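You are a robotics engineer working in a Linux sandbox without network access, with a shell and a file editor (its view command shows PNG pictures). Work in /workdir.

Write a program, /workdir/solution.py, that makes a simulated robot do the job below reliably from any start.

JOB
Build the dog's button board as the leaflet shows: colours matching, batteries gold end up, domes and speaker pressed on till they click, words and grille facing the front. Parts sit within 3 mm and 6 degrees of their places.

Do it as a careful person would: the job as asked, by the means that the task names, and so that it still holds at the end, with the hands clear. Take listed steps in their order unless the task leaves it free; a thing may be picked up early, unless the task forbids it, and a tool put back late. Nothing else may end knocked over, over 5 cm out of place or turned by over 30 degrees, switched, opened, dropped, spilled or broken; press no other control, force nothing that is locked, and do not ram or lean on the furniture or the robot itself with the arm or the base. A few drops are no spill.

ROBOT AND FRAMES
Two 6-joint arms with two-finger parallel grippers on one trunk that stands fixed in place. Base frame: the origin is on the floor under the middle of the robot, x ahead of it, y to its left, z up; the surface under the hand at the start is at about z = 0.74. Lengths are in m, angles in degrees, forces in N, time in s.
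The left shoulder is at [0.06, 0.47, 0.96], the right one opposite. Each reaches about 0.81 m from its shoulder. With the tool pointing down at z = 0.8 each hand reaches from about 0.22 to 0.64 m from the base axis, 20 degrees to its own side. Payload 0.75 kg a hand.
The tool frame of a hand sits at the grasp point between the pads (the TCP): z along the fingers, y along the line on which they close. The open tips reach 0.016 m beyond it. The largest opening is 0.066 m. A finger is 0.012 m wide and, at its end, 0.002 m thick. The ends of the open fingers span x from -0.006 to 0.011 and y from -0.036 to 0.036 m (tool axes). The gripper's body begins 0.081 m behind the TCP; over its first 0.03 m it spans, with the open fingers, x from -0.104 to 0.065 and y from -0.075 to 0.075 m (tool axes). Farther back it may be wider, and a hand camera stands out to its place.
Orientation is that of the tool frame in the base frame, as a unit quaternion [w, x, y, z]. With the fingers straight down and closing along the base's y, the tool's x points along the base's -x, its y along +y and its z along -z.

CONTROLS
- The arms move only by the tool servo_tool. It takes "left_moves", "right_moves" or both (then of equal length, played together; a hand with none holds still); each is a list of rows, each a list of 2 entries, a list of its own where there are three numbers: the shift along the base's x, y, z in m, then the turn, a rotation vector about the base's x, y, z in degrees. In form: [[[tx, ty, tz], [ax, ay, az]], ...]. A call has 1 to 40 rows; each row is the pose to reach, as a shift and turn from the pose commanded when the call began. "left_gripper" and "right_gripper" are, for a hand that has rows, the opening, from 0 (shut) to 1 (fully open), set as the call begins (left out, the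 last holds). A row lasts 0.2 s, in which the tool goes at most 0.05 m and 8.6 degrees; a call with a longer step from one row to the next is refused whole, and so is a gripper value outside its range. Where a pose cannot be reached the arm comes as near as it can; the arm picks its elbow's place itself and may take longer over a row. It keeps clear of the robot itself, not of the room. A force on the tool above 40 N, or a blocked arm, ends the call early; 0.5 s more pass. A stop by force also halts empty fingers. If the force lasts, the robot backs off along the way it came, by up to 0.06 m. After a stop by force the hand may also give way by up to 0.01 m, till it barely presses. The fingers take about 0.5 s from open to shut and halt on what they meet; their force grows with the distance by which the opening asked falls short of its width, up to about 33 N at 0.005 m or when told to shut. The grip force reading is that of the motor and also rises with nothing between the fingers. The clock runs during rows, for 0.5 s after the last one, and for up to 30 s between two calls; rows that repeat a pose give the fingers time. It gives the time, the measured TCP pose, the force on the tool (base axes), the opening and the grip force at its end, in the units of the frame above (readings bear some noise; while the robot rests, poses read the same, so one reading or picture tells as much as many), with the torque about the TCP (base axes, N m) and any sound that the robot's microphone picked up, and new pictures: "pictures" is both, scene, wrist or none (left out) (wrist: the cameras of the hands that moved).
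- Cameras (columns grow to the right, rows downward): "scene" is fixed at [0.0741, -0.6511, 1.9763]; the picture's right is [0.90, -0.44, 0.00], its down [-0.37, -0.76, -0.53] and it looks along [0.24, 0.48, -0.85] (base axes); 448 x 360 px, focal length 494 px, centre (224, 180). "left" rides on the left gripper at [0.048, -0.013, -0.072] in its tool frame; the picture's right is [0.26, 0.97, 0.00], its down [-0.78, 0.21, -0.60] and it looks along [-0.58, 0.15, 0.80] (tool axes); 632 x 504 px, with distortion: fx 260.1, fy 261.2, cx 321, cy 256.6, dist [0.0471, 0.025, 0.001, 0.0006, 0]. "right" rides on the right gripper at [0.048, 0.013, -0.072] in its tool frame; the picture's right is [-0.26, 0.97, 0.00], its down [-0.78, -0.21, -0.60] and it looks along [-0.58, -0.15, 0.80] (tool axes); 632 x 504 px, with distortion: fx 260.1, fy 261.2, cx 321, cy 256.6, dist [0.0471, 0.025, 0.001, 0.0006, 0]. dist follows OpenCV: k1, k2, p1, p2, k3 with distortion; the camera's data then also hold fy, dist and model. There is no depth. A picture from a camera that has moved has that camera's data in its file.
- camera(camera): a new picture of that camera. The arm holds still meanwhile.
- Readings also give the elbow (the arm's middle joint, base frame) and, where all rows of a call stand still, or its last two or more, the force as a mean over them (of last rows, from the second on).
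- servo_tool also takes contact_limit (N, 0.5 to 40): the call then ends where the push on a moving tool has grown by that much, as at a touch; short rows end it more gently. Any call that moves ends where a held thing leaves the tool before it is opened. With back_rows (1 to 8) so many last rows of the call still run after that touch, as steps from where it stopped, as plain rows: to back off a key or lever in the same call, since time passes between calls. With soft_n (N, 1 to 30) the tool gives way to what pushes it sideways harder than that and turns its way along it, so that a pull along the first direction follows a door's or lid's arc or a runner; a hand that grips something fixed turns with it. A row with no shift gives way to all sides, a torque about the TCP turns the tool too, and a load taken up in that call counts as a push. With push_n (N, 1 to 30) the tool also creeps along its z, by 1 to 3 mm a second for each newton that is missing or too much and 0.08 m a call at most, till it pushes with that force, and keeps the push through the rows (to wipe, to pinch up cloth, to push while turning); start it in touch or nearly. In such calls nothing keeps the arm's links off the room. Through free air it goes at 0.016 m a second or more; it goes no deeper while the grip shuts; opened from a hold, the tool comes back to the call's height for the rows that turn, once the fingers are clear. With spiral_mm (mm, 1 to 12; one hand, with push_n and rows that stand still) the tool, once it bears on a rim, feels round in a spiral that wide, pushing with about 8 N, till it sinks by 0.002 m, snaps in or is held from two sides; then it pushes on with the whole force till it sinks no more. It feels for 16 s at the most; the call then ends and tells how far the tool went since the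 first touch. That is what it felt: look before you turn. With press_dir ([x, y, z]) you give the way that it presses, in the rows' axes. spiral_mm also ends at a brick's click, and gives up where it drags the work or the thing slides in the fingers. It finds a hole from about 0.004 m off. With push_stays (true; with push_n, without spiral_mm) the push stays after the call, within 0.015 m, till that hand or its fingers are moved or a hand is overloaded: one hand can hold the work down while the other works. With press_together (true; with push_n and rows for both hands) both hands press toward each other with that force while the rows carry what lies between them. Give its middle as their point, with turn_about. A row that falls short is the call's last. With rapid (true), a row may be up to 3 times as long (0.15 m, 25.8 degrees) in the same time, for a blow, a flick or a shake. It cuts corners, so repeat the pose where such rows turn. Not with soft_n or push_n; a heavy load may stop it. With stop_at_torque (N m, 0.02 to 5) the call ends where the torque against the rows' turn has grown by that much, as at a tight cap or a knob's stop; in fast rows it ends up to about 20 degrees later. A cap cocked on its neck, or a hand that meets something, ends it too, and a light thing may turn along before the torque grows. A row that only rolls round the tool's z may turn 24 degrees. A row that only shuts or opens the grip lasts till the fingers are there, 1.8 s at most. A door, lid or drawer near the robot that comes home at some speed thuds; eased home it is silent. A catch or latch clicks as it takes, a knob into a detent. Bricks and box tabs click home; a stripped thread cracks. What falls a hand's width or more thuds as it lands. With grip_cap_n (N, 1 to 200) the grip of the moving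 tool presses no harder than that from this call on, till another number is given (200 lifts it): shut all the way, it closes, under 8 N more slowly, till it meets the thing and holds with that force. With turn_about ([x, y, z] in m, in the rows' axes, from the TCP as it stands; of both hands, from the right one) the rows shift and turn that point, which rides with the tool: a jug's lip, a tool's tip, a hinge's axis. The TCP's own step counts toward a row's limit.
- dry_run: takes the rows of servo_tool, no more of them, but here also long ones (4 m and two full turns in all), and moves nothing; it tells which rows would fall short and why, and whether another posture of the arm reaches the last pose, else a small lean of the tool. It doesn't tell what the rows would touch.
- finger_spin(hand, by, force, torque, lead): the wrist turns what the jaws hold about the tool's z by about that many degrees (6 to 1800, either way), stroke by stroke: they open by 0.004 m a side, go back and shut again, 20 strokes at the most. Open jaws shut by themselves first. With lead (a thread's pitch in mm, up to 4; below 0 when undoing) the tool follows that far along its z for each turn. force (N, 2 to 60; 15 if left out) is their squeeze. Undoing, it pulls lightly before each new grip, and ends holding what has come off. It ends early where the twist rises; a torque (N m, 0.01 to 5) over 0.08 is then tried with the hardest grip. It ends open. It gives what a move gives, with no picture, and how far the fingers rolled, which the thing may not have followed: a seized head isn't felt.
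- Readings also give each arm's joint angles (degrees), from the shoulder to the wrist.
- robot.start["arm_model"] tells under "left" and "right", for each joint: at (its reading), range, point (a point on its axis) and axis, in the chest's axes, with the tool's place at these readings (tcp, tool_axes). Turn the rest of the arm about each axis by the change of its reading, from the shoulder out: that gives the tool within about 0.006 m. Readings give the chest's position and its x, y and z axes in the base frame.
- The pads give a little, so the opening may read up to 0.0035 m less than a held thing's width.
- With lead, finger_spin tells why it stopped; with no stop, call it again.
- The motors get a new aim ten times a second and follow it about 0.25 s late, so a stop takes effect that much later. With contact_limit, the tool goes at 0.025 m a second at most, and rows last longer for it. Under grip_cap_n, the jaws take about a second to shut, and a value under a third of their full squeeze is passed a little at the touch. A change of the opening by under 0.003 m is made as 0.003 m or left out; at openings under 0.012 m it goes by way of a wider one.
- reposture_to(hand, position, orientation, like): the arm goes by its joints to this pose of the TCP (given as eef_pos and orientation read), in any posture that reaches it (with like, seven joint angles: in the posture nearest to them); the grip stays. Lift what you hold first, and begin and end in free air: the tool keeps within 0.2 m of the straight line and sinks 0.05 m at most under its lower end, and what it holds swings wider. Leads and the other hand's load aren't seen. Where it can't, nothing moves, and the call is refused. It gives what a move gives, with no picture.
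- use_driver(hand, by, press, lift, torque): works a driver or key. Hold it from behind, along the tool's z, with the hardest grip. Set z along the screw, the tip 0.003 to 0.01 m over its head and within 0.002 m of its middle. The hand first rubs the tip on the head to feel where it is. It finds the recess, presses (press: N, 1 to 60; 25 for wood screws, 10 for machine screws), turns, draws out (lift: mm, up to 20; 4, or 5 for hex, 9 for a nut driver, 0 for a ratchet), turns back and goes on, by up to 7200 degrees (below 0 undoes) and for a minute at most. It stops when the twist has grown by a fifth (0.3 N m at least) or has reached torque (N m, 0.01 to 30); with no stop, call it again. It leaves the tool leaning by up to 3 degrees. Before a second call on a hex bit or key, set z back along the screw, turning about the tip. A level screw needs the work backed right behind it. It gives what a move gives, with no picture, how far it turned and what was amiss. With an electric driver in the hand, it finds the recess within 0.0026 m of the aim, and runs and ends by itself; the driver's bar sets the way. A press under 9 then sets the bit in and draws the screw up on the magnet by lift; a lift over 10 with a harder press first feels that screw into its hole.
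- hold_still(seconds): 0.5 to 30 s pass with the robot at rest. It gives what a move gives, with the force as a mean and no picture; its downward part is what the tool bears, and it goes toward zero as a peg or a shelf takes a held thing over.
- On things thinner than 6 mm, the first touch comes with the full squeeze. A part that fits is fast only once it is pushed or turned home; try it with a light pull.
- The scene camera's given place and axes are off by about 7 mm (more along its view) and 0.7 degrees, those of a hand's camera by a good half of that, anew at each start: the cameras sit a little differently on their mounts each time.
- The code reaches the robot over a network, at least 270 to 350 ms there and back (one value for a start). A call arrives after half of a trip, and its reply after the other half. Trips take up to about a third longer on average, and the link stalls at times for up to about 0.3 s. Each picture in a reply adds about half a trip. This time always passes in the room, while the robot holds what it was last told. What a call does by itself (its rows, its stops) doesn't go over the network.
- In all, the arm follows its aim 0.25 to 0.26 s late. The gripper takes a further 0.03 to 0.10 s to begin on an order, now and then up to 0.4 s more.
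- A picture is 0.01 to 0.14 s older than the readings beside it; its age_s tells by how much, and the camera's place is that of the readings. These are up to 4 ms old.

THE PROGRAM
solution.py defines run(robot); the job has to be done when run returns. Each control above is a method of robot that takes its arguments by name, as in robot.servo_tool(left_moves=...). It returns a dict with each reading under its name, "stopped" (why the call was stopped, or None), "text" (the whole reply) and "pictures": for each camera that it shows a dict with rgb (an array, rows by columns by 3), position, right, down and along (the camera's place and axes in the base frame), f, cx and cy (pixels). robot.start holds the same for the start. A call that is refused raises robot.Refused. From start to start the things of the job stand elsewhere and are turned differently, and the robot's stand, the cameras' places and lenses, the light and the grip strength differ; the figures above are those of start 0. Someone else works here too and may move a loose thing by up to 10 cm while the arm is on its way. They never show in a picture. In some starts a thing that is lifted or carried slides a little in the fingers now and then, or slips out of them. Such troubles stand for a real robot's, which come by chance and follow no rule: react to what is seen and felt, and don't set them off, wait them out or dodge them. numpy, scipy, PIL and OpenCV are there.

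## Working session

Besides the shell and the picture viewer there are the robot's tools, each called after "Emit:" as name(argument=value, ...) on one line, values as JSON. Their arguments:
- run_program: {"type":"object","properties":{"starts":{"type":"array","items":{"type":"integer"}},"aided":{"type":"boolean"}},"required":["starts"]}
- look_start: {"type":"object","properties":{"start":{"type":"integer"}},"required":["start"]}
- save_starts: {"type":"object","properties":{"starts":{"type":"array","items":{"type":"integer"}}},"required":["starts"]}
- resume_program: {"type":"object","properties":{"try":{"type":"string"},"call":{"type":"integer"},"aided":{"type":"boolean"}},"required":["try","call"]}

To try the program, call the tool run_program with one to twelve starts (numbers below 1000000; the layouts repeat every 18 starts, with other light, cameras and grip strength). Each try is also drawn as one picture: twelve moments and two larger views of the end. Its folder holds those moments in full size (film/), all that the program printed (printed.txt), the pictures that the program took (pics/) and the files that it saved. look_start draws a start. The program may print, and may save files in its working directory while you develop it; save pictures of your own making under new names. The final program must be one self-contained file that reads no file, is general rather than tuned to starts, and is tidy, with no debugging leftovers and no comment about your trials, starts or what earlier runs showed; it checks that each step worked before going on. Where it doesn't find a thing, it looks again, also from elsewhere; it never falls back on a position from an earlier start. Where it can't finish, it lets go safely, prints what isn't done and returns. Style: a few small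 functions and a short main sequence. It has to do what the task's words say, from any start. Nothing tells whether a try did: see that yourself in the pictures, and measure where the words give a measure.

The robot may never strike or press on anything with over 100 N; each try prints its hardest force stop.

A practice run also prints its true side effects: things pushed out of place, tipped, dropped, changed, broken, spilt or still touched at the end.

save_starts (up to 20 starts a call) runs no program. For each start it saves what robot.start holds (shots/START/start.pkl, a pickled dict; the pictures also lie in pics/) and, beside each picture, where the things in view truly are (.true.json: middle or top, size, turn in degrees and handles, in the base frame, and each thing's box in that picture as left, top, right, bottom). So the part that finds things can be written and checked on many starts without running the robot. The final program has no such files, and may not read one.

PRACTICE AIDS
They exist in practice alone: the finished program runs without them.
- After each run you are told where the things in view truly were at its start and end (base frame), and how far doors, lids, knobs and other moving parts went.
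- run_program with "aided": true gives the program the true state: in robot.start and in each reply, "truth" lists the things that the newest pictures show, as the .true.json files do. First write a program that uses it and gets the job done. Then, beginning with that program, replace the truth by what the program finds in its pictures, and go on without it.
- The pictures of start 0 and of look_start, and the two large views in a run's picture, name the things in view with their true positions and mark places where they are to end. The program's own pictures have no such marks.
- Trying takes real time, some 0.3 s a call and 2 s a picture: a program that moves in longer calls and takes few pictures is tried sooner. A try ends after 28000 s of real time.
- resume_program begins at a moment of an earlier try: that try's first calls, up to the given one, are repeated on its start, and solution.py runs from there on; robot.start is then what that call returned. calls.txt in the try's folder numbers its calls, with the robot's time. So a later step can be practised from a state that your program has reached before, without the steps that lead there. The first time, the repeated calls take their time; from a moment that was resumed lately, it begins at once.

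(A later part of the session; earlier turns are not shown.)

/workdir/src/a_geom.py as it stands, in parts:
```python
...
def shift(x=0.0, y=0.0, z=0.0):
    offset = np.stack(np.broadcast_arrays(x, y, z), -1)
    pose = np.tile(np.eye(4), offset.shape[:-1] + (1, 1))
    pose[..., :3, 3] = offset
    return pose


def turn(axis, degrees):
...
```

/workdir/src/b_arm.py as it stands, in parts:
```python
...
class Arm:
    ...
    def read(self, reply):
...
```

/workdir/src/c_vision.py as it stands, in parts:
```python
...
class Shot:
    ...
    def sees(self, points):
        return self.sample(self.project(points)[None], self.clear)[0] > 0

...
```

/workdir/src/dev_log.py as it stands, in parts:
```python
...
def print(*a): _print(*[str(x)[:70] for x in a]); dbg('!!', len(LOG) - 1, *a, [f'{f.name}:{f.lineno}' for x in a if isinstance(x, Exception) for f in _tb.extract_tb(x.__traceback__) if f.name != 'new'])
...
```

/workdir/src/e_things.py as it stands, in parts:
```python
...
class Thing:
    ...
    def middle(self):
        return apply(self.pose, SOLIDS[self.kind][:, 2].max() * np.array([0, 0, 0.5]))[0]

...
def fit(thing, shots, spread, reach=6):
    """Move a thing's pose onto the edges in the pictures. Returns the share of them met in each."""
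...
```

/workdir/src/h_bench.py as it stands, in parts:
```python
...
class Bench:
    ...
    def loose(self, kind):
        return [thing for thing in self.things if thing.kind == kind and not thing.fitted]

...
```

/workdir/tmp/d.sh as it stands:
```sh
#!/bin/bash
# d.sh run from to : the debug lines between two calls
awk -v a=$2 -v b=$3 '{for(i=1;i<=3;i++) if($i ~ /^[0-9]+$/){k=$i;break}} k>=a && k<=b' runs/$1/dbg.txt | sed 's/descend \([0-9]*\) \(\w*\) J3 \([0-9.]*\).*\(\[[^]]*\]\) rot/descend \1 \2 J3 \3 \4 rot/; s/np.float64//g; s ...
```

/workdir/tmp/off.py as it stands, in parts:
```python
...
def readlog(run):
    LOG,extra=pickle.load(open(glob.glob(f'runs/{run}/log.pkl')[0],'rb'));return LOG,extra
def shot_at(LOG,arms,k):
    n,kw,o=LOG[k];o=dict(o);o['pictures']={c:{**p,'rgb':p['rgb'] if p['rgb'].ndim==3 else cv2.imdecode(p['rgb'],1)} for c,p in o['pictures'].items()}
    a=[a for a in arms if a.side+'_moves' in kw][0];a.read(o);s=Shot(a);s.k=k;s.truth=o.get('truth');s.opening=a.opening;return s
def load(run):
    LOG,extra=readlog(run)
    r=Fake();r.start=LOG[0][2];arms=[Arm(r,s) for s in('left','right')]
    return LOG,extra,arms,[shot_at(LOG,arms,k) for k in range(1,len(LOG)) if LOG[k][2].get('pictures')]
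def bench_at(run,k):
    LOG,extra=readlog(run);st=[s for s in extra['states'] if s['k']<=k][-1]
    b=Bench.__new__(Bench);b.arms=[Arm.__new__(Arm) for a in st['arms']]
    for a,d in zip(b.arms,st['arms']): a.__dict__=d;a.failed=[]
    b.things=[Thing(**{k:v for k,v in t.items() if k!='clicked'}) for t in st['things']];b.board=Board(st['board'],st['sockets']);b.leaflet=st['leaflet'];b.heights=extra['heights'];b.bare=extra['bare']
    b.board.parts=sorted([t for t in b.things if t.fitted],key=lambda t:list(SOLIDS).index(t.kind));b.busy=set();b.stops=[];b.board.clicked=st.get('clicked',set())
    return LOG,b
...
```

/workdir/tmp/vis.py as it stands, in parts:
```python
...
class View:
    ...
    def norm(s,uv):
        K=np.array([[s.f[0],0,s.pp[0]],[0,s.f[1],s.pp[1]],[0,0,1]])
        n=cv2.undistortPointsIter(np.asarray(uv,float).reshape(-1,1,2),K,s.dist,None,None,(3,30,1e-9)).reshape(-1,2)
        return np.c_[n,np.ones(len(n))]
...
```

```bash
cd /workdir; k=$(grep -m1 '!!' runs/029_start25/dbg.txt | awk '{print $2}'); W=150 tmp/d.sh 029_start25 $((k-33)) $((k+1)) | grep -v "word\|=>" | tail -9; echo; k=$(grep "^## .*speaker.*FINAL" runs/029_start34/dbg.txt | head -1 | awk '{print $2}'); W=160 tmp/d.sh 029_start34 $k $((k+75)) | grep -v "word\| dome " | head -32; grep -B2 -A1 "stopped in" runs/029_start33/dbg.txt | cut -c1-200
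```

```text
 fit 563 yellow dome [0.] [0. 0. 0. 0. 0. 0.]
 fit 563 yellow dome [0.] [0. 0. 0. 0. 0. 0.]
 descend 571 True J3 58.0 [-0.6 -0.8 -2.4] rot [-0.4 -0.1 0.2] Fz 1.4 open 65.9
 PUT 571 yellow dome (3,) [-0.6 -0.8 -2.4] [-0.4 -0.1 0.2]
 heard 573 thud, thud
 heard 574 thud
 fit 576 yellow dome [] [0. 0. 0. 0. 0. 0.]
 fit 576 yellow dome [] [0. 0. 0. 0. 0. 0.]
!! 576 the yellow dome is not where it was put ['fit_all:1625', 'advance:1568', 'transfer:1516', 'verify:1473']

 fit 843 white speaker [69.] [0.2 1. 0. 0. 0. 0.2]
 grille 843 True [ 1. -0.2 0. ] [0. 0. 1.]
## 843 white speaker out left (359,-138) az79 t-40 J3 43 -> (584,99) az90 t-37 J3 55 FINAL 5.5 lean 9.0 cpu 113
 fit 846 white speaker [70.] [-0.5 -0.5 0. 0. 0. -0.9]
 descend 854 True J3 42.0 [-0.2 0.3 -0.8] rot [-0.1 -0.6 -0.2] Fz 1.4 open 41.7
 fit 857 white speaker [98.] [-0.6 -0.8 -0.5 0. -0.3 -0.6]
 fit 859 white speaker [95.] [ 0.4 0.4 -0.2 0.1 -0.1 0.1]
 fit 859 board [88.] [-0.5 -0.7 -0.5 0. 0. -0.3]
 descend 867 True J3 56.0 [ 0.2 -0.1 -2.3] rot [-0.4 0. 0.2] Fz 0.8 open 27.3
 slide 868 [-0. -4.5] [ 0.3 -3.1 -0.4 0. -0.6 0.1] [-1.1 3.7 5.1]
 slide 869 [-4.5 0. ] [-2. -0.2 -0.6 -0.2 0.7 0.1] [ 3.7 -0.3 3. ]
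 push 871 [6, 9] went [-3.5 -0. -2.9] [ 0.2 0.7 -0. ] Fz [11.2, 12.0, 4.1] F [ 9.5 0.4 12. ] 
 PUT 872 white speaker (0,) [-2.8 -3.8 0.8] [-0.4 0.8 0.4]
 fit 879 board [66. 95.] [0.4 0.9 0.5 0. 0. 0.1]
 fit 879 white speaker [18. 84.] [ 0.1 0.1 -1.6 0.4 0.2 -1.1]
 measure 879 white speaker True [ 0.1 0.1 -1.6 0.4 0.2 -1.1] high 
 => fitted False high
## 879 white speaker high left (589,95) az-91 t40 J3 39 -> (584,95) az-90 t37 J3 54 FINAL 6.5 lean 9.0 cpu 114
 descend 889 True J3 53.0 [-1. -0.3 -5.5] rot [-0. 0.3 0.3] Fz 1.7 open 0.0
 push 895 [8, 14, 20, 25, 30, 34] went [-13.1 -7.2 -19.2] [1.7 2.9 0. ] Fz [6.8, 13.1, 19.2, 23.7, 27.2, 30.2, 9.0] F [10.2 -2. 30.2] 
 fit 901 board [92.] [0.2 0.3 0.1 0. 0. 0.1]
 fit 901 white speaker [39. 0.] [ 0.2 0.9 -0.9 -2. 0.4 3.5]
 measure 901 white speaker False [-0. -0.3 -1.6 0.4 0.2 -1.2] high 
 fit 909 board [90. 85. 84. 75.] [ 0.3 0.5 0.3 0. 0. -0. ]
 fit 909 white speaker [0. 0. 0. 0.] [0.1 0.7 2.6 1.4 1.9 1.1]
 measure 909 white speaker False [-0.4 -0.8 -1.6 0.4 0.2 -1.2] high 
!! 909 the white speaker is not in its seat ['fit_all:1625', 'advance:1571', 'press:1534', 'verify:1471', 'examine:1463']
```

```bash
cd /workdir; W=150 tmp/d.sh 029_start25 480 562 | grep -v "word\|=>" | grep -A60 "^##.*yellow dome" | uniq | grep -v "dome \[0.\]" | head -24; python3 - <<'E'
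import pickle,cv2,numpy as np
ims=[]
for run,ks in (('029_start34',[859,877,879]),('029_start25',[505,525,540])):
    LOG,_=pickle.load(open(f'runs/{run}/log.pkl','rb'))
    for k in ks:
        while not LOG[k][2].get('pictures'): k+=1
        p=list(LOG[k][2]['pictures'].values())[0];im=cv2.imdecode(p['rgb'],1)[20:400,110:550,::-1].copy();cv2.putText(im,str(k),(3,16),0,.6,(0,255,255),2);ims.append(im)
cv2.imwrite('tmp/a.png',np.vstack([np.hstack(ims[i:i+3]) for i in (0,3)]))
E
```

```text
## 537 yellow dome out right (612,-148) az37 t20 J3 51 -> (345,-150) az60 t20 J3 118 stage 8.4 lean 0.0 cpu 111
 fit 539 yellow dome [100.] [-0.4 -0.1 0. 0. 0. 0. ]
 descend 549 True J3 51.0 [-0.3 -0.1 -0.2] rot [ 0. -0.2 0.3] Fz 2.6 open 65.9
 fit 552 yellow dome [100.] [ 0.3 -0.3 0. 0.1 -0.2 0. ]
 fit 554 yellow dome [100.] [-0.7 0. -0. -0.8 1. -0. ]
 descend 555 False J3 118.0 [ 5.5 0.5 44.5] rot [ 1.9 -1.7 -0.3] Fz 29.7 open 52.1
 RIM 555 yellow dome (0,) [14.4 0.1 44.5] [ 1.9 -1.7 -0.3]
 REPLAN 556 False 12.167986
 fit 558 yellow dome [96.] [ 0.1 -0.4 1.1 0.5 1.6 -0. ]
 descend 559 False J3 124.0 [ 8.3 -5.5 42.6] rot [ 2.4 -1.6 -1.7] Fz 18.8 open 52.1
 RIM 559 yellow dome (1,) [16.7 -4.6 42.6] [ 2.4 -1.6 -1.7]
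 REPLAN 560 True inf
 REPLAN 560 False 7.162229
```

View /workdir/tmp/a.png

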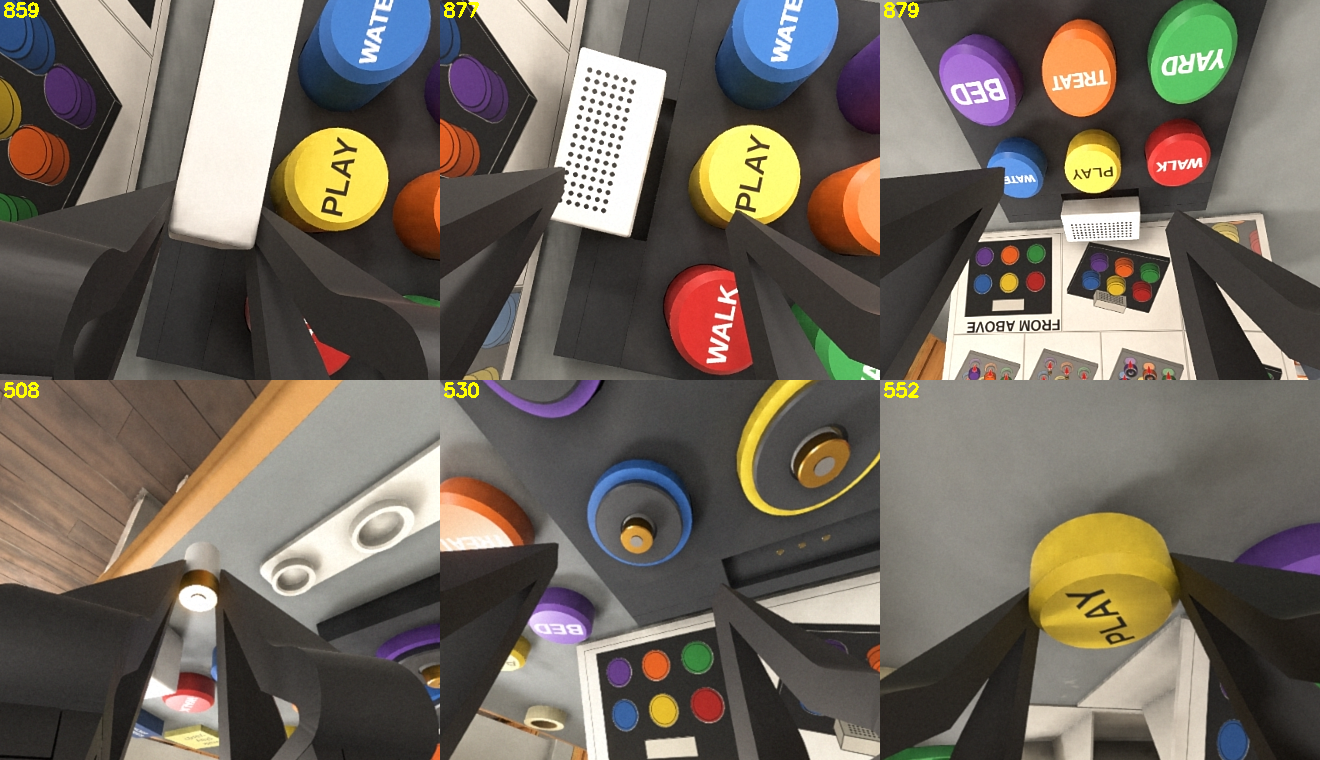

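```bash
cd /workdir; head -3 runs/029_start25/dbg.txt | cut -c1-250; python3 - <<'E'
exec(open('tmp/off.py').read())
for run in ('029_start25','029_start43'):
    LOG,e=readlog(run)
    for s in e['states'][:1]+[s for s in e['states'] if 530<s['k']<600]:
        print(run,s['k'],[(Thing(**t).middle,t['pose'][2,:3]) for t in s['things'] if t['kind']=='speaker'])
    T=[(k,np.array(t['centre'])*1000) for k,(n,kw,o) in enumerate(LOG) for t in o.get('truth') or [] if 'speaker' in t['name']];print(T[:1],[t for t in T if t[0]<560][-1:])
E
cat src/x7.py; python3 - <<'E'
import pickle
LOG,_=pickle.load(open('/workdir/runs/029_start34/log.pkl','rb'))
for k in range(866,879):
    n,kw,o=LOG[k];print(k,n,len(kw.get('left_moves',[])),kw.get('left_gripper'),[round(v*1000,1) for v in o['left_eef_pos']],o['left_opening'],o['left_force'],o.get('heard'))
E
```

```text
  update 74 34 [6, 6, 6, 1] [('gold battery', array([391.9, 150.8, 747.7]), np.float64(0.0))] cpu 86
## 74 blue base out left (701,422) az-30 t25 J3 52 -> (535,61) az-40 t25 J3 65 FINAL 2.5 lean 0.0 cpu 89
    fit 77 blue base [94.] [-0.3  0.3  0.   0.   0.   0. ]
029_start25 74 [(array([339. , -60.6, 763. ]), array([0., 0., 1.]))]
029_start25 537 [(array([339. , -60.6, 763. ]), array([0., 0., 1.]))]
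[] []
029_start43 74 [(array([339.4, -60. , 763. ]), array([0., 0., 1.]))]
029_start43 545 [(array([339.4, -60. , 763. ]), array([0., 0., 1.]))]
029_start43 576 [(array([339.4, -60. , 763. ]), array([0., 0., 1.]))]
[] []
def _run(robot):
    b=Bench(robot);b.survey();board=b.board
    sh=min((a.shoulder for a in b.arms),key=lambda p:norm(p-board.slot[:3,3]))
    col=min(board.sockets,key=lambda c:norm(apply(board.pose,board.sockets[c])[0]-sh))
    keep=[t for t in b.loose('base') if t.colour!=col]
    old=Bench.loose;Bench.loose=lambda s,k:[t for t in old(s,k) if t not in keep]
    complete(b,'base');draw_near(b)
    errs=[(0,0),(1.5,1.5),(-1.5,-1.5),(1.5,-1.5),(-1.5,1.5),(0,2.2),(0,-2.2),(2.2,0),(-2.2,0),(0,0)]
    cf=corner_first;fault=Board.fault;n=[0]
    def f(s,t):
        r=fault(s,t)
        return 'out' if t.kind=='speaker' and r=='high' and n[0]<len(errs) else r
    tr=transfer
    def t2(b,t,m):
        if m.final: m.target=shift(*errs[min(n[0],9)])@m.target;dbg('ERR',errs[min(n[0],9)]);n[0]+=1
        tr(b,t,m);_print(errs[min(n[0],10)-1],m.final,fault(board,t),gap(board.slot,t.pose))
    globals()['transfer']=t2;Board.fault=f
    for _ in range(2):
        with suppress(Trouble): fit_all(b,'speaker')
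866 reposture_to 0 None [582.7, 88.3, 800.6] 0.0273 [1.9, 0.0, 1.7] None
867 reposture_to 0 None [582.3, 88.5, 796.1] 0.0273 [0.9, -0.5, 0.8] None
868 reposture_to 0 None [582.5, 85.3, 795.8] 0.0273 [-1.1, 3.7, 5.1] None
869 reposture_to 0 None [580.5, 85.2, 795.1] 0.0273 [3.7, -0.3, 3.0] None
870 servo_tool 3 None [578.4, 86.7, 791.7] 0.0273 [6.7, -3.5, 11.2] None
871 servo_tool 3 None [578.4, 86.8, 791.7] 0.0273 [7.9, -5.2, 12.0] None
872 reposture_to 0 None [577.7, 87.3, 792.1] 0.0273 [-5.6, 2.4, 4.1] None
873 reposture_to 0 None [577.6, 87.4, 792.1] 0.0273 [2.2, -2.2, 4.4] None
874 servo_tool 3 0.6363636363636364 [576.2, 88.4, 789.8] 0.0421 [0.0, -0.9, 0.5] None
875 servo_tool 5 None [574.2, 89.8, 828.6] 0.0421 [0.4, -0.7, -4.4] None
876 servo_tool 2 1.0 [574.5, 89.6, 829.5] 0.0659 [-1.3, 0.7, -2.0] None
877 servo_tool 4 None [574.6, 89.5, 830.1] 0.0659 [-0.1, 0.4, -1.9] None
878 servo_tool 18 1.0 [451.7, 60.8, 939.8] 0.0659 [3.2, -3.4, -2.0] None
```

```bash
cd /workdir; cat > tmp/t41.py <<'E'
exec(open('tmp/off.py').read())
run='029_start25';LOG,b=bench_at(run,100);t=b.loose('speaker')[0];u=replace(t,pose=shift(346,-111,740)@turn(Z,-18));out=[]
for k in range(60,560):
    if LOG[k][2].get('pictures'):
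        s=shot_at(LOG,b.arms,k)
        if s.sees(t.middle[None])[0]:
            a,c=(fit(replace(x),[s],x.freedom/2).sum() for x in (t,u))
            if max(a,c)>.5: out.append(f'{k}:{"old" if a>c else "NEW"}')
print(*out)
E
python3 tmp/t41.py; grep "^## " runs/029_start25/dbg.txt | awk '$2>270 && $2<540' | cut -c1-100; python3 - <<'E'
import pickle,glob,numpy as np,re
for f in sorted(glob.glob('/workdir/runs/02[789]*/log.pkl')):
    LOG,e=pickle.load(open(f,'rb'));last={};ev=[]
    moves=[(int(l.split()[1]),' '.join(l.split()[2:4])) for l in open(f.replace('log.pkl','dbg.txt')) if re.match(r'## \d',l)]
    for k,(n,kw,o) in enumerate(LOG):
        for t in o.get('truth') or []:
            nm=t['name'].replace('button ','');c=np.array(t['centre'])*1000
            if 'batter' in nm or 'post' in nm or 'board' in nm: continue
            if nm in last and np.linalg.norm(c-last[nm][1])>6 and not any(m==nm and k0<=k for k0,m in moves): ev.append((nm,last[nm][0],k,round(np.linalg.norm(c-last[nm][1])),[k0 for k0,m in moves if m==nm][:1]))
            last[nm]=k,c
    ev=[x for x in ev if 'base' in x[0] or 'dome' in x[0] or 'speaker' in x[0]]
    if ev: print(f.split('/')[3],ev)
E
```

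```text
60:old 62:old 64:old 497:NEW
## 280 gold battery out left (397,151) az-3 t5 J3 96 -> (538,403) az-70 t5 J3 88 stage 9.1 lean 90.0
## 307 gold battery out left (538,401) az109 t40 J3 58 -> (448,220) az160 t-50 J3 128 FINAL 3.9 lean
## 344 gold battery out left (393,82) az0 t0 J3 77 -> (460,136) az-40 t0 J3 73 FINAL 1.8 lean 0.0 cp
## 378 gold battery out left (322,86) az-50 t0 J3 92 -> (460,58) az-40 t0 J3 49 FINAL 1.7 lean 0.0 c
## 416 gold battery out left (374,319) az-20 t0 J3 121 -> (538,214) az-30 t0 J3 64 FINAL 1.7 lean 0.
## 457 gold battery out left (348,180) az-40 t5 J3 111 -> (537,137) az-30 t5 J3 54 FINAL 1.7 lean 0.
## 495 gold battery out left (304,13) az-60 t15 J3 91 -> (536,60) az-40 t15 J3 48 FINAL 1.9 lean 0.0
## 537 yellow dome out right (612,-148) az37 t20 J3 51 -> (345,-150) az60 t20 J3 118 stage 8.4 lean 
029_start20 [('little speaker', 858, 859, 23, []), ('little speaker', 860, 861, 110, []), ('little speaker', 861, 862, 17, []), ('little speaker', 863, 864, 9, []), ('little speaker', 891, 892, 20, []), ('little speaker', 893, 894, 237, []), ('little speaker', 895, 896, 10, []), ('little speaker', 909, 910, 8, [])]
029_start33 [('blue dome', 557, 558, 57, [729])]
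```

```bash
cd /workdir && ls src && wc -l src/*.py && cat build.sh && cat src/i_job.py
```

```text
a_geom.py
b_arm.py
c_vision.py
d_board.py
dev_log.py
e_things.py
f_plan.py
g_moves.py
h_bench.py
i_job.py
x1.py
x2.py
x3.py
x4.py
x5.py
x6.py
x7.py
   103 src/a_geom.py
   218 src/b_arm.py
   166 src/c_vision.py
    50 src/d_board.py
    81 src/dev_log.py
   288 src/e_things.py
   135 src/f_plan.py
   137 src/g_moves.py
   220 src/h_bench.py
   373 src/i_job.py
    34 src/x1.py
    30 src/x2.py
    63 src/x3.py
    20 src/x4.py
    18 src/x5.py
    35 src/x6.py
    19 src/x7.py
  1990 total
#!/bin/bash
# ./build.sh            -> the plain program;   ./build.sh a b ... -> with src/a.py src/b.py appended
cd /workdir; cat src/[a-i]_*.py > solution.py
for f in "$@"; do cat src/$f.py >> solution.py; done
python3 -m py_compile solution.py
# ---------------------------------------------------------------- handling a part

PUSHES = {"base": [9], "battery": [9], "dome": [9, 14, 19, 23, 27]}
PRESSES = {"battery": [6, 12], "dome": [8, 14, 20, 25, 30, 34], "speaker": [8, 14, 20, 25, 30, 34]}


def recognise(thing, shots, spread, least=0.5):
    """Fit a part to close pictures. Returns whether it is there."""
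    found = max(fit(thing, shots, spread, 10), default=0) > least
    if found and thing.kind == "dome":
        thing.known |= read_word(thing, shots)
    return found


def sight(thing, shot):
    """Fit a loose part to a close picture, as it rested or else leaning on something."""
    start = thing.pose
    if recognise(thing, [shot], thing.freedom * [1, 1, 0, 0, 0, 1]):
        return True
    thing.pose = start
    return recognise(thing, [shot], np.maximum(thing.freedom, [0, 0, 4, 8, 8, 0]), 0.7)


def check_hold(thing, move):
    """Follow a held part with the hand; the fingers close further once it is gone."""
    thing.pose = move.arm.tool() @ inv(move.grip)
    if move.arm.opening < move.width - 7:
        raise Lost(f"the {thing} slipped out")


def pick(bench, thing, move):
    """Close the fingers on a part, and note the grip that they got."""
    arm = move.arm
    bench.go(arm, arm.over(thing.pose @ move.grip, HOVER), bench.terrain(), hand(OPEN), opening=OPEN)
    before = thing.pose
    if not sight(thing, Shot(arm)):
        raise Lost(f"the {thing} is not where it was")
    if norm(gap(before, thing.pose)) > 8:
        raise Trouble(f"the {thing} has moved")
    tool = thing.pose @ move.grip
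    arm.move(arm.over(tool, 30), opening=jaws(move.width))
    if not arm.descend(tool):
        raise Lost(f"something is in the way at the {thing}")
    arm.rest(4, opening=0)
    if not -6 < arm.opening - move.width < 1.5:
        raise Lost(f"the fingers missed the {thing}")
    held = inv(arm.tool()) @ thing.pose
    held[Y, 3] = inv(move.grip)[Y, 3]
    move.grip = inv(held)


def inspect(thing, move, shot):
    """Measure the grip on a held part, which may have slid or swung between the fingers."""
    check_hold(thing, move)
    tool, expected = move.arm.tool(), thing.pose
    spread = np.array([2, 2, 0.7, 1, 1, thing.kind == "speaker" or not thing.upright])
    share = fit(thing, [shot], spread).sum()
    best, pose = max(share + 0.15, 0.75), thing.pose if share > 0.45 else expected
    for x, z, swing in sorted(product((0, -8, 8, -16, 16), (0, 8, 16), (0, -18, 18)), key=norm):
        if best < 0.8:
            thing.pose = tool @ shift(x, 0, z) @ inv(PAD) @ turn(Y, swing) @ PAD @ inv(move.grip)
            share = fit(thing, [shot], 4 * (spread > 0), 10).sum()
            best, pose = (share, thing.pose) if share > best else (best, pose)
    thing.pose = pose
    if thing.kind == "dome":
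        thing.known |= read_word(thing, [shot])
    move.grip = inv(thing.pose) @ tool


def rim(thing, move):
    """The tool's pose at which a held part begins to enter its place."""
    return shift(z=ENTRY[thing.kind] * move.final) @ move.tool


def carry(bench, thing, move):
    """Bring a held part over its target and look at both. Returns whether they are as expected."""
    arm, board, aim = move.arm, bench.board, move.tool
    load = np.vstack([hand(move.width), apply(inv(move.grip), SOLIDS[thing.kind][::3])])
    bench.go(arm, arm.over(rim(thing, move), 34), bench.terrain(thing), load)
    shot, before = Shot(arm), board.pose
    inspect(thing, move, shot)
    if move.final:
        board.follow([shot.without(thing.solid)])
        move.target = board.pose @ inv(before) @ move.target
    return norm(gap(aim, move.tool)) < 6


def enter_slot(board, move, slack):
    """Dip the leaning speaker's corner into the slot and draw it into the slot's corner.

    Returns whether it then sinks in; it rights itself when it is let go.
    """
    arm = move.arm
    for way in board.pose[:2, [Y, X]].T:
        arm.slide(*way * np.sign(way @ move.target[:2, Z]) * 4.5)
    before = (arm.tool() - move.tool)[Z, 3]
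    arm.push([6, 9])
    after = (arm.tool() - move.tool)[Z, 3]
    return after < 2.3 + slack or after < min(before - 1, 3.5)


def put(bench, thing, move, attempt=0):
    """Lower a held part onto its target and push it home. Returns False if it stays on the rim."""
    arm, clicks, speaker = move.arm, move.arm.clicks, thing.kind == "speaker"

    def sunk():
        return arm.clicks > clicks or (arm.tool() - move.tool)[Z, 3] < SUNK[thing.kind]

    arm.descend(rim(thing, move), ENTRY[thing.kind] if move.final and not speaker else 2.5)
    check_hold(thing, move)
    if not move.final:
        return (arm.tool() - move.tool)[Z, 3] < 3 + attempt
    if speaker:
        return enter_slot(bench.board, move, 2.2 * bool(attempt))
    if not sunk():
        arm.push([6])
    if sunk() and arm.clicks == clicks:
        arm.push(PUSHES[thing.kind])
    return sunk()


def let_go(arm, opening):
    """Open the fingers and draw them up clear, rocking them if a tip is caught."""
    arm.relax()
    arm.rest(3, opening=opening)
    clear = arm.raised(arm.tool(), np.clip(TABLE + 140 - arm.tool()[Z, 3], 1, HOVER))
    for rock in (0, 12, -12, 0):
        with suppress(Trouble):
            return arm.move(clear @ turn(Y, rock), step=10)


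def measure(board, thing, shots):
    """Find from pictures how a part sits in its seat. Returns whether it is there."""
    board.follow([shot.without(1.1 * (thing.solid - thing.middle) + thing.middle) for shot in shots])
    seated = replace(thing, pose=board.seat(thing), fitted=True)
    found = recognise(seated, shots, (1, 1, 3, 3, 3, 2 * (thing.kind == "speaker")), 0.65)
    if found:
        thing.pose, thing.known = seated.pose, seated.known
    return found


def examine(bench, thing, shots):
    """Measure how a part sits, and look closer if it seems to be out of its seat."""
    if not measure(bench.board, thing, shots) or bench.board.fault(thing) == "out":
        if not measure(bench.board, thing, bench.circle(thing.middle, 170)):
            raise Lost(f"the {thing} is not in its seat")


def verify(bench, thing, arm, final=True):
    """Check with pictures where a part is that was just let go."""
    arm.rest(2, opening=OPEN)
    shot = Shot(arm)
    if final:
        examine(bench, thing, [shot] + bench.overlook(arm))
    elif not sight(thing, shot):
        raise Lost(f"the {thing} is not where it was put")


def deliver(bench, thing, move, planned):
    """Get a held part to its target, or to another if need be. Returns the move that was made."""
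    for attempt in range(5):
        strayed = norm(gap(planned, move.tool)) > 8 or np.isnan(move.arm.joints(move.tool, SPARE / 3)).any()
        if strayed or move.cost == np.inf:
            move = plan(bench, thing, holding=move)
            planned = move.tool
        if move.cost < np.inf and carry(bench, thing, move):
            if put(bench, thing, move, attempt):
                return move
            move.arm.move(move.arm.raised(move.arm.tool(), HOVER), step=12)
            if not move.final:
                bench.bare &= norm(GRID - thing.middle[:2], axis=-1) > 20
                move.cost = np.inf
    raise Trouble(f"the {thing} would not go in")


def transfer(bench, thing, move):
    """Take a part to the move's target; if it cannot get there, put it back."""
    arm, planned = move.arm, move.tool
    pick(bench, thing, move)
    origin, clicks = thing.pose, arm.clicks
    bench.board.clicked.discard(str(thing))
    bench.board.presses[str(thing)] = 0
    try:
        arm.move(arm.raised(arm.tool(), 30), step=12)
        inspect(thing, move, Shot(arm))
        move = deliver(bench, thing, move, planned)
    except Trouble:
        arm.rest(3)
        check_hold(thing, move)
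        back = replace(move, target=origin, final=False)
        carry(bench, thing, back)
        put(bench, thing, back)
        thing.pose = origin
        raise
    if arm.clicks > clicks:
        bench.board.clicked.add(str(thing))
    let_go(arm, jaws(move.width))
    thing.pose = move.target
    verify(bench, thing, arm, move.final)


def press(bench, thing):
    """Press on the top of a part with shut fingertips."""
    azimuth, tilt = np.array(list(product(range(-90, 91, 10), range(0, 51, 5)))).T
    top = thing.middle + thing.middle - thing.pose[:3, 3]
    tools, terrain = shift(*top) @ downward(azimuth, tilt) @ shift(-2.5, 0, -16), bench.terrain(thing)
    costs = np.array([effort(arm, terrain, tools, 0) for arm in bench.arms])
    a, k = np.unravel_index(costs.argmin(), costs.shape)
    arm, clicks = bench.arms[a], bench.arms[a].clicks
    bench.go(arm, arm.over(tools[k], 34), bench.terrain(), hand(OPEN), opening=0)
    arm.descend(tools[k], 2.5)
    arm.push(PRESSES[thing.kind])
    bench.board.presses[str(thing)] += 1
    if arm.clicks > clicks:
        bench.board.clicked.add(str(thing))
    arm.move(arm.raised(arm.tool(), HOVER - 12), step=10)
    verify(bench, thing, arm)


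def twist(bench, thing, move):
    """Turn a dome on its seat until its word is square to the front."""
    pick(bench, thing, move)
    angle = gap(thing.pose, bench.board.seat(thing))[5]
    angles = np.linspace(0, angle, 4 + int(abs(angle) / 5))[1:]
    move.arm.creep(thing.pose @ turn(Z, angles) @ inv(thing.pose) @ move.arm.tool())
    let_go(move.arm, jaws(move.width))
    verify(bench, thing, move.arm)


def face_speaker(bench, speaker):
    """Look at the speaker's broad faces until its grille is seen."""
    if abs(speaker.pose[Z, X]) > 0.7:
        speaker.known = read_grille(speaker, bench.circle(speaker.middle, 170))
        return
    arms = sorted(bench.arms, key=lambda arm: norm(arm.shoulder - speaker.middle))
    for arm, side in product(arms, (1, -1)):
        with suppress(Trouble):
            if not speaker.known:
                shot = bench.look(arm, speaker.middle, 150, bearing(side * speaker.pose[:3, X]), 5, 40)
                fit(speaker, [shot], speaker.freedom / 3)
                speaker.known = read_grille(speaker, [shot])


# ---------------------------------------------------------------- the job

def advance(bench, thing, move):
    """Take a part one step nearer to being home."""
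    board = bench.board
    fault = board.fault(thing)
    if fault == "out":
        transfer(bench, thing, move)
        bench.stops.append(thing.middle)
    elif fault == "high":
        press(bench, thing)
    elif fault == "askew":
        twist(bench, thing, move)
    if not board.fault(thing):
        thing.fitted, thing.pose = True, board.seat(thing)
        board.parts.append(thing)
        bench.stops.clear()


def recover(bench, thing, move, trouble):
    """After a step that failed, free the hands, and forget a part that is gone."""
    print(trouble)
    for arm in bench.busy:
        with suppress(Trouble):
            if abs(arm.opening - move.width) < 4:
                arm.feel()
            let_go(arm, max(arm.opening, jaws(move.width)))
    if isinstance(trouble, Lost):
        bench.things.remove(thing)
    else:
        bench.board.follow(bench.overlook(move.arm))


def options(bench, kind):
    """The next move for each loose part of a kind that can be got on with."""
    for thing in bench.loose(kind):
        if kind == "speaker" and not thing.known:
            face_speaker(bench, thing)
    moves = {thing: plan(bench, thing) for thing in bench.loose(kind)}
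    return {thing: move for thing, move in moves.items()
            if move.cost < np.inf or bench.board.fault(thing) in ("high", None)}


def choose(costs, last):
    """The part to go on with: the most awkward, unless that had better wait for more room."""
    fair = [thing for thing in costs if costs[thing] < 12] or [min(costs, key=costs.get)]
    return last if last in fair else max(fair, key=costs.get)


def fit_all(bench, kind):
    """Fit the parts of one kind."""
    thing, place, tries = None, bench.board.pose[:3, 3], 4 * COUNTS[kind] + 10
    while bench.due(kind):
        if tries <= 0:
            raise Trouble(f"not every {kind} could be fitted")
        bench.search(kind, place)
        moves = options(bench, kind)
        tries -= 1 if moves else 9
        if not moves:
            bench.doubt(kind)
            continue
        thing = choose({other: move.cost for other, move in moves.items()}, thing)
        move, tool = moves[thing], thing.pose @ moves[thing].grip
        try:
            advance(bench, thing, move)
        except Trouble as trouble:
            recover(bench, thing, move, trouble)
            move.arm.failed.append(tool)
            place = np.r_[thing.middle[:2], TABLE]


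def review(bench, kind):
    """Look at the fitted parts of a kind from both sides, and count those as loose that are not right."""
    board, shots = bench.board, bench.overlook(*bench.arms)
    for thing in [part for part in board.parts if part.kind == kind]:
        try:
            examine(bench, thing, shots)
            thing.fitted = not board.fault(thing)
        except Lost:
            thing.fitted = False
            bench.things.remove(thing)
        if thing.fitted:
            thing.pose = board.seat(thing)
        else:
            board.parts.remove(thing)


def complete(bench, kind):
    """Carry out one step of the leaflet, and check it."""
    fit_all(bench, kind)
    review(bench, kind)
    fit_all(bench, kind)


def draw_near(bench):
    """If the slot lies at the end of both arms' reach, slide the board a little closer by a base."""
    board, start = bench.board, bench.board.slot[:2, 3]
    shoulder = min((arm.shoulder[:2] for arm in bench.arms), key=lambda point: norm(point - start))
    goal = start + (shoulder - start) * np.clip(norm(shoulder - start) - 665, 0, 28) / norm(shoulder - start)
    for _ in range(3):
        way = goal - board.slot[:2, 3]
        if way @ (goal - start) <= 12 * norm(goal - start):
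            break
        base = min((part for part in board.parts if part.kind == "base"),
                   key=lambda part: norm(part.middle[:2] - shoulder))
        move = plan(bench, base)
        with suppress(Trouble):
            pick(bench, replace(base), move)
            move.arm.move(shift(*way, -3) @ move.arm.tool(), step=4)
            move.arm.push(PUSHES["base"])
        let_go(move.arm, OPEN)
        bench.bare &= np.roll(bench.bare, np.int32(way / CELL), (0, 1))     # the tray may be pushed along
        complete(bench, "base")


def run(robot):
    bench = Bench(robot)
    try:
        bench.survey()
        complete(bench, "base")
        complete(bench, "battery")
        draw_near(bench)
        complete(bench, "dome")
        complete(bench, "speaker")
        complete(bench, "dome")
    except Trouble as trouble:
        print(f"Stopped, as {trouble}. Not fitted:", {kind: bench.due(kind) for kind in COUNTS})
    for arm in list(bench.busy):
        with suppress(Trouble):
            bench.park(arm)
```

```bash
cd /workdir && cat src/h_bench.py
```

```text
# ---------------------------------------------------------------- the work bench

# Views for the left arm, mirrored for the right: x and y from the board, distance, azimuth, tilt, ray.
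BOARD_VIEWS = [(-21, 0, 300, 40, 0, 30), (-21, 0, 260, 5, -5, 38), (-21, 0, 230, -15, 15, 8),
               (-21, 0, 250, -45, 28, 8), (-21, 0, 280, -45, -20, 40), (-21, 0, 250, -80, 20, 8),
               (-21, 0, 250, -95, 0, 36), (-21, 0, 260, -145, -15, 8)]
TABLE_VIEWS = [(-200, 40, 280, -20, -20, 12), (-190, 130, 260, 15, 5, 10), (-200, 230, 300, -10, -20, 12),
               (-190, 300, 260, 10, 0, 14), (-190, 400, 300, -25, -20, 12), (-70, 370, 280, 20, -20, 12),
               (-60, 220, 260, 0, -15, 12), (50, 250, 280, 10, 0, 10), (110, 380, 300, -20, -15, 14)]
SECOND_VIEWS = [(x, y, 230, 25, -10, 22) for x, y in ((-180, 0), (-170, 140), (-170, 270), (-50, 290), (80, 310))]
SEATS = {"base": 0.0, "battery": 4.0, "dome": 16.0}     # a part's foot above its socket's floor
SLOT = np.array([78.15, 0.0, SOCKET_FLOOR - TABLE])
SUNK = {"base": 3.5, "battery": 8.5, "dome": 4.5, "speaker": 5.5}       # lower than this, it is in
COUNTS = {"base": 6, "battery": 6, "dome": 6, "speaker": 1}


class Board:
    """The board, its sockets by colour, and the parts fitted to it, which move with it."""

    def __init__(self, pose, sockets):
        self.pose, self.sockets, self.parts = pose, sockets, []
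        self.clicked = set()        # the names of the parts that were heard to click home
        self.presses = Counter()    # how often each has been pressed since it was put on

    @property
    def slot(self):
        return self.pose @ shift(*SLOT)

    def traces(self, shot, pose):
        for colour, socket in self.sockets.items():
            stack = [part for part in self.parts if part.colour == colour]
            if stack:
                yield from stack[-1].traces(shot, pose @ shift(*socket) @ shift(z=SEATS[stack[-1].kind]))
            else:
                yield *shot.outline(apply(pose, socket + DISC)), colour

    def spot(self, shots):
        """Rough poses that put at least four sockets under patches of their colours."""
        for shot in shots:
            patches = [(socket, middle) for colour, socket in self.sockets.items()
                       for middle, narrow, wide in shot.blobs(colour, BOARD_TOP + 6) if 32 < narrow and wide < 85]
            for (a, at), (b, bt) in combinations(patches, 2):
                pose = shift(*at[:2], self.pose[Z, 3]) @ turn(Z, bearing(bt - at) - bearing(b - a)) @ shift(*-a[:2])
                if sum(norm((apply(pose, socket)[0] - middle)[:2]) < 12 for socket, middle in patches) >= 4:
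                    yield pose

    def follow(self, shots):
        """Keep up with the board as it slides. Returns False if the pictures show that it has gone."""
        before, found = self.pose, False
        for self.pose in chain([before], self.spot(shots)):
            shares = fit(self, shots, (3, 3, 0.5, 0, 0, 1.5), 12)
            if found := max(shares, default=0) > 0.45:
                break
        self.pose = shift(z=before[Z, 3] - self.pose[Z, 3]) @ self.pose if found else before
        for part in self.parts:
            part.pose = self.pose @ inv(before) @ part.pose
        return found or not len(shares)

    def covers(self, thing):
        return (abs(apply(inv(self.pose), thing.middle)[0, :2]) < BOARD[-1, :2]).all()

    def seats(self, thing):
        """The free poses in which a part would be in its place."""
        if thing.kind == "speaker":
            return self.slot[None]
        taken = [part.pose[:3, 3] for part in self.parts if part.kind == thing.kind and part is not thing]
        seats = [self.pose @ shift(*socket) @ shift(z=SEATS[thing.kind])
                 for colour, socket in self.sockets.items() if thing.colour in (colour, "gold")]
        yaws = [0] if thing.kind == "dome" else range(0, 360, 10)
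        return np.array([seat @ turn(Z, yaw) for seat in seats for yaw in yaws
                         if all(norm(seat[:3, 3] - place) > 20 for place in taken)])

    def seat(self, thing):
        """The seat that is nearest to a part."""
        return min(self.seats(thing), key=lambda seat: norm(gap(seat, thing.pose)))

    def fault(self, thing):
        """What keeps a part from being home: it is "out", "high" or "askew"; or None."""
        miss, snaps = gap(self.seat(thing), thing.pose), thing.kind in ("dome", "speaker")
        tilt = norm((thing.pose - self.pose)[:3, Z]) * 180 / np.pi
        if norm(miss[:2]) > 3.5 or miss[Z] > SUNK[thing.kind] or tilt > (8 if thing.kind == "battery" else 4):
            return "out"
        if str(thing) not in self.clicked if snaps else miss[Z] > 3.5:
            cocked = thing.kind == "speaker" and (abs(miss[5]) > 2.8 or self.presses[str(thing)] and miss[Z] > 2.5)
            return "out" if cocked or self.presses[str(thing)] > 1 else "high"
        return "askew" if thing.kind == "dome" and (abs(miss[5]) > 3 or not thing.known) else None


class Bench:
    """The two arms, and what is known of the table before them."""

    def __init__(self, robot):
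        self.arms = [Arm(robot, side) for side in ("left", "right")]
        self.busy = set(self.arms)
        self.things, self.leaflet = [], None
        self.stops = []         # where parts were set down since the last one was fitted
        self.heights = np.full(GRID.shape[:2], TABLE + 210)
        for arm in self.arms:
            arm.relax()

    def terrain(self, *without):
        heights = self.heights.copy()
        if self.leaflet is not None:
            raise_to(heights, apply(self.board.pose, BOARD))
        for thing in self.things:
            if thing not in without:
                raise_to(heights, thing.solid)
        return Terrain(heights)

    def park(self, arm):
        home = shift(330, arm.shoulder[1], 1030) @ downward(0, 0)
        arm.move(*route(arm, self.terrain(), home, hand(OPEN)), step=40)
        self.busy.discard(arm)

    def go(self, arm, pose, terrain, points, **options):
        """Take one arm to a pose, with the other out of its way."""
        for other in self.busy - {arm}:
            self.park(other)
        self.busy.add(arm)
        arm.move(*route(arm, terrain, pose, points), step=40, **options)

    def look(self, arm, target, distance, azimuth, tilt, ray):
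        terrain = self.terrain()
        pose = lookout(arm, terrain, target, distance, azimuth, tilt, ray)
        self.go(arm, pose, terrain, hand(OPEN), opening=OPEN)
        shot = Shot(arm)
        return shot if self.leaflet is None else shot.without(apply(self.leaflet, LEAFLET))

    def looks(self, views):
        """The pictures of those views that an arm can get to."""
        shots = []
        for view in views:
            with suppress(Trouble):
                shots.append(self.look(*view))
        return shots

    def overlook(self, *arms):
        """Pictures of the whole board."""
        middle = apply(self.board.pose, SOCKETS).mean(0)
        return self.looks((arm, middle, 270, arm.heading(middle) / 2, 12, 10) for arm in arms)

    def tour(self, views):
        """Pictures from both hands of the places round the board."""
        return self.looks((arm, (self.board.pose @ shift(x, side * y))[:3, 3], distance, side * azimuth, tilt, ray)
                          for arm, side in zip(self.arms, (1, -1)) for x, y, distance, azimuth, tilt, ray in views)

    def circle(self, target, distance):
        """Pictures of a place from four sides."""
        arm = min(self.arms, key=lambda arm: norm(arm.shoulder - target))
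        return self.looks((arm, target, distance, arm.heading(target) + swing, tilt, ray)
                          for swing, tilt, ray in ((0, 15, 10), (50, 0, 28), (0, -15, 10), (-50, 0, 28)))

    def find_board(self):
        for distance, y, x in product((380, 440), (70, -60, 200), (490, 400, 580)):
            with suppress(Trouble):
                found = spot_board(self.look(self.arms[0], np.array([x, y, TABLE]), distance, -15, 15, 8))
                if found:
                    return Board(*found)
        raise Trouble("the board was not found")

    def survey(self):
        """Look the table over, calibrate the arms on it, and find the parts."""
        board = self.board = self.find_board()
        self.heights = np.maximum(fixtures(board.pose @ shift(120)), TABLE + 100)
        shots = self.tour(BOARD_VIEWS + TABLE_VIEWS)
        for window in (40, 8):
            calibrate(self.arms, shots, board, [], window)
        leaflet = inv(board.pose) @ find_leaflet(shots, board.pose)
        masked = [shot.without(apply(board.pose @ leaflet, LEAFLET)) for shot in shots]
        self.things = detect(masked, guesses(masked, TABLE), [])
        calibrate(self.arms, shots, board, [thing for thing in self.things if thing.kind in ("base", "dome")], 6)
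        self.leaflet = board.pose @ leaflet
        shots = [shot.without(apply(self.leaflet, LEAFLET)) for shot in shots]
        self.update(shots)
        if any(map(self.missing, COUNTS)):
            shots += self.tour(SECOND_VIEWS)
            self.update(shots)
        self.bare, clutter = find_clutter(shots, board.pose, self.leaflet, self.things)
        self.heights = np.maximum(clutter, fixtures(self.leaflet))

    def update(self, shots):
        """Bring the list of loose parts into line with new pictures."""
        self.board.follow(shots)
        for thing in [thing for thing in self.things if not thing.fitted]:
            shares = fit(thing, nearest(shots, thing), thing.freedom)
            if len(shares) > 1 and shares.max() < 0.5:
                self.things.remove(thing)
        perched = [thing for floor in (BOARD_TOP - 3, BOARD_TOP + 12) for thing in guesses(shots, floor)]
        perched += [Thing("speaker", "white", self.board.slot @ shift(z=2) @ turn(Y, lean)) for lean in (0, -12, 12)]
        self.things = detect(shots, [*guesses(shots, TABLE), *filter(self.board.covers, perched)], self.things)
        for thing in self.things:
            if thing.kind == "dome" and not thing.fitted:
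                thing.known |= read_word(thing, nearest(shots, thing))

    def doubt(self, kind):
        """Forget the loose parts of a kind, and the low clutter round them, which may have been seen wrongly."""
        for thing in self.loose(kind):
            self.things.remove(thing)
            low = (norm(GRID - thing.middle[:2], axis=-1) < 80) & (self.heights < TABLE + 40)
            self.heights[low] = fixtures(self.leaflet)[low]

    def loose(self, kind):
        return [thing for thing in self.things if thing.kind == kind and not thing.fitted]

    def missing(self, kind):
        return COUNTS[kind] - sum(thing.kind == kind for thing in self.things)

    def due(self, kind):
        """How many parts of a kind are still to be fitted."""
        return len(self.loose(kind)) + self.missing(kind)

    def search(self, kind, place):
        """Look for the missing parts of a kind: round a place first, then all over the table."""
        looks = (lambda: self.circle(place, 240), lambda: self.tour(BOARD_VIEWS[2::2] + TABLE_VIEWS),
                 lambda: self.tour(SECOND_VIEWS))
        for look in looks:
            if self.missing(kind):
                self.update(look())
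```

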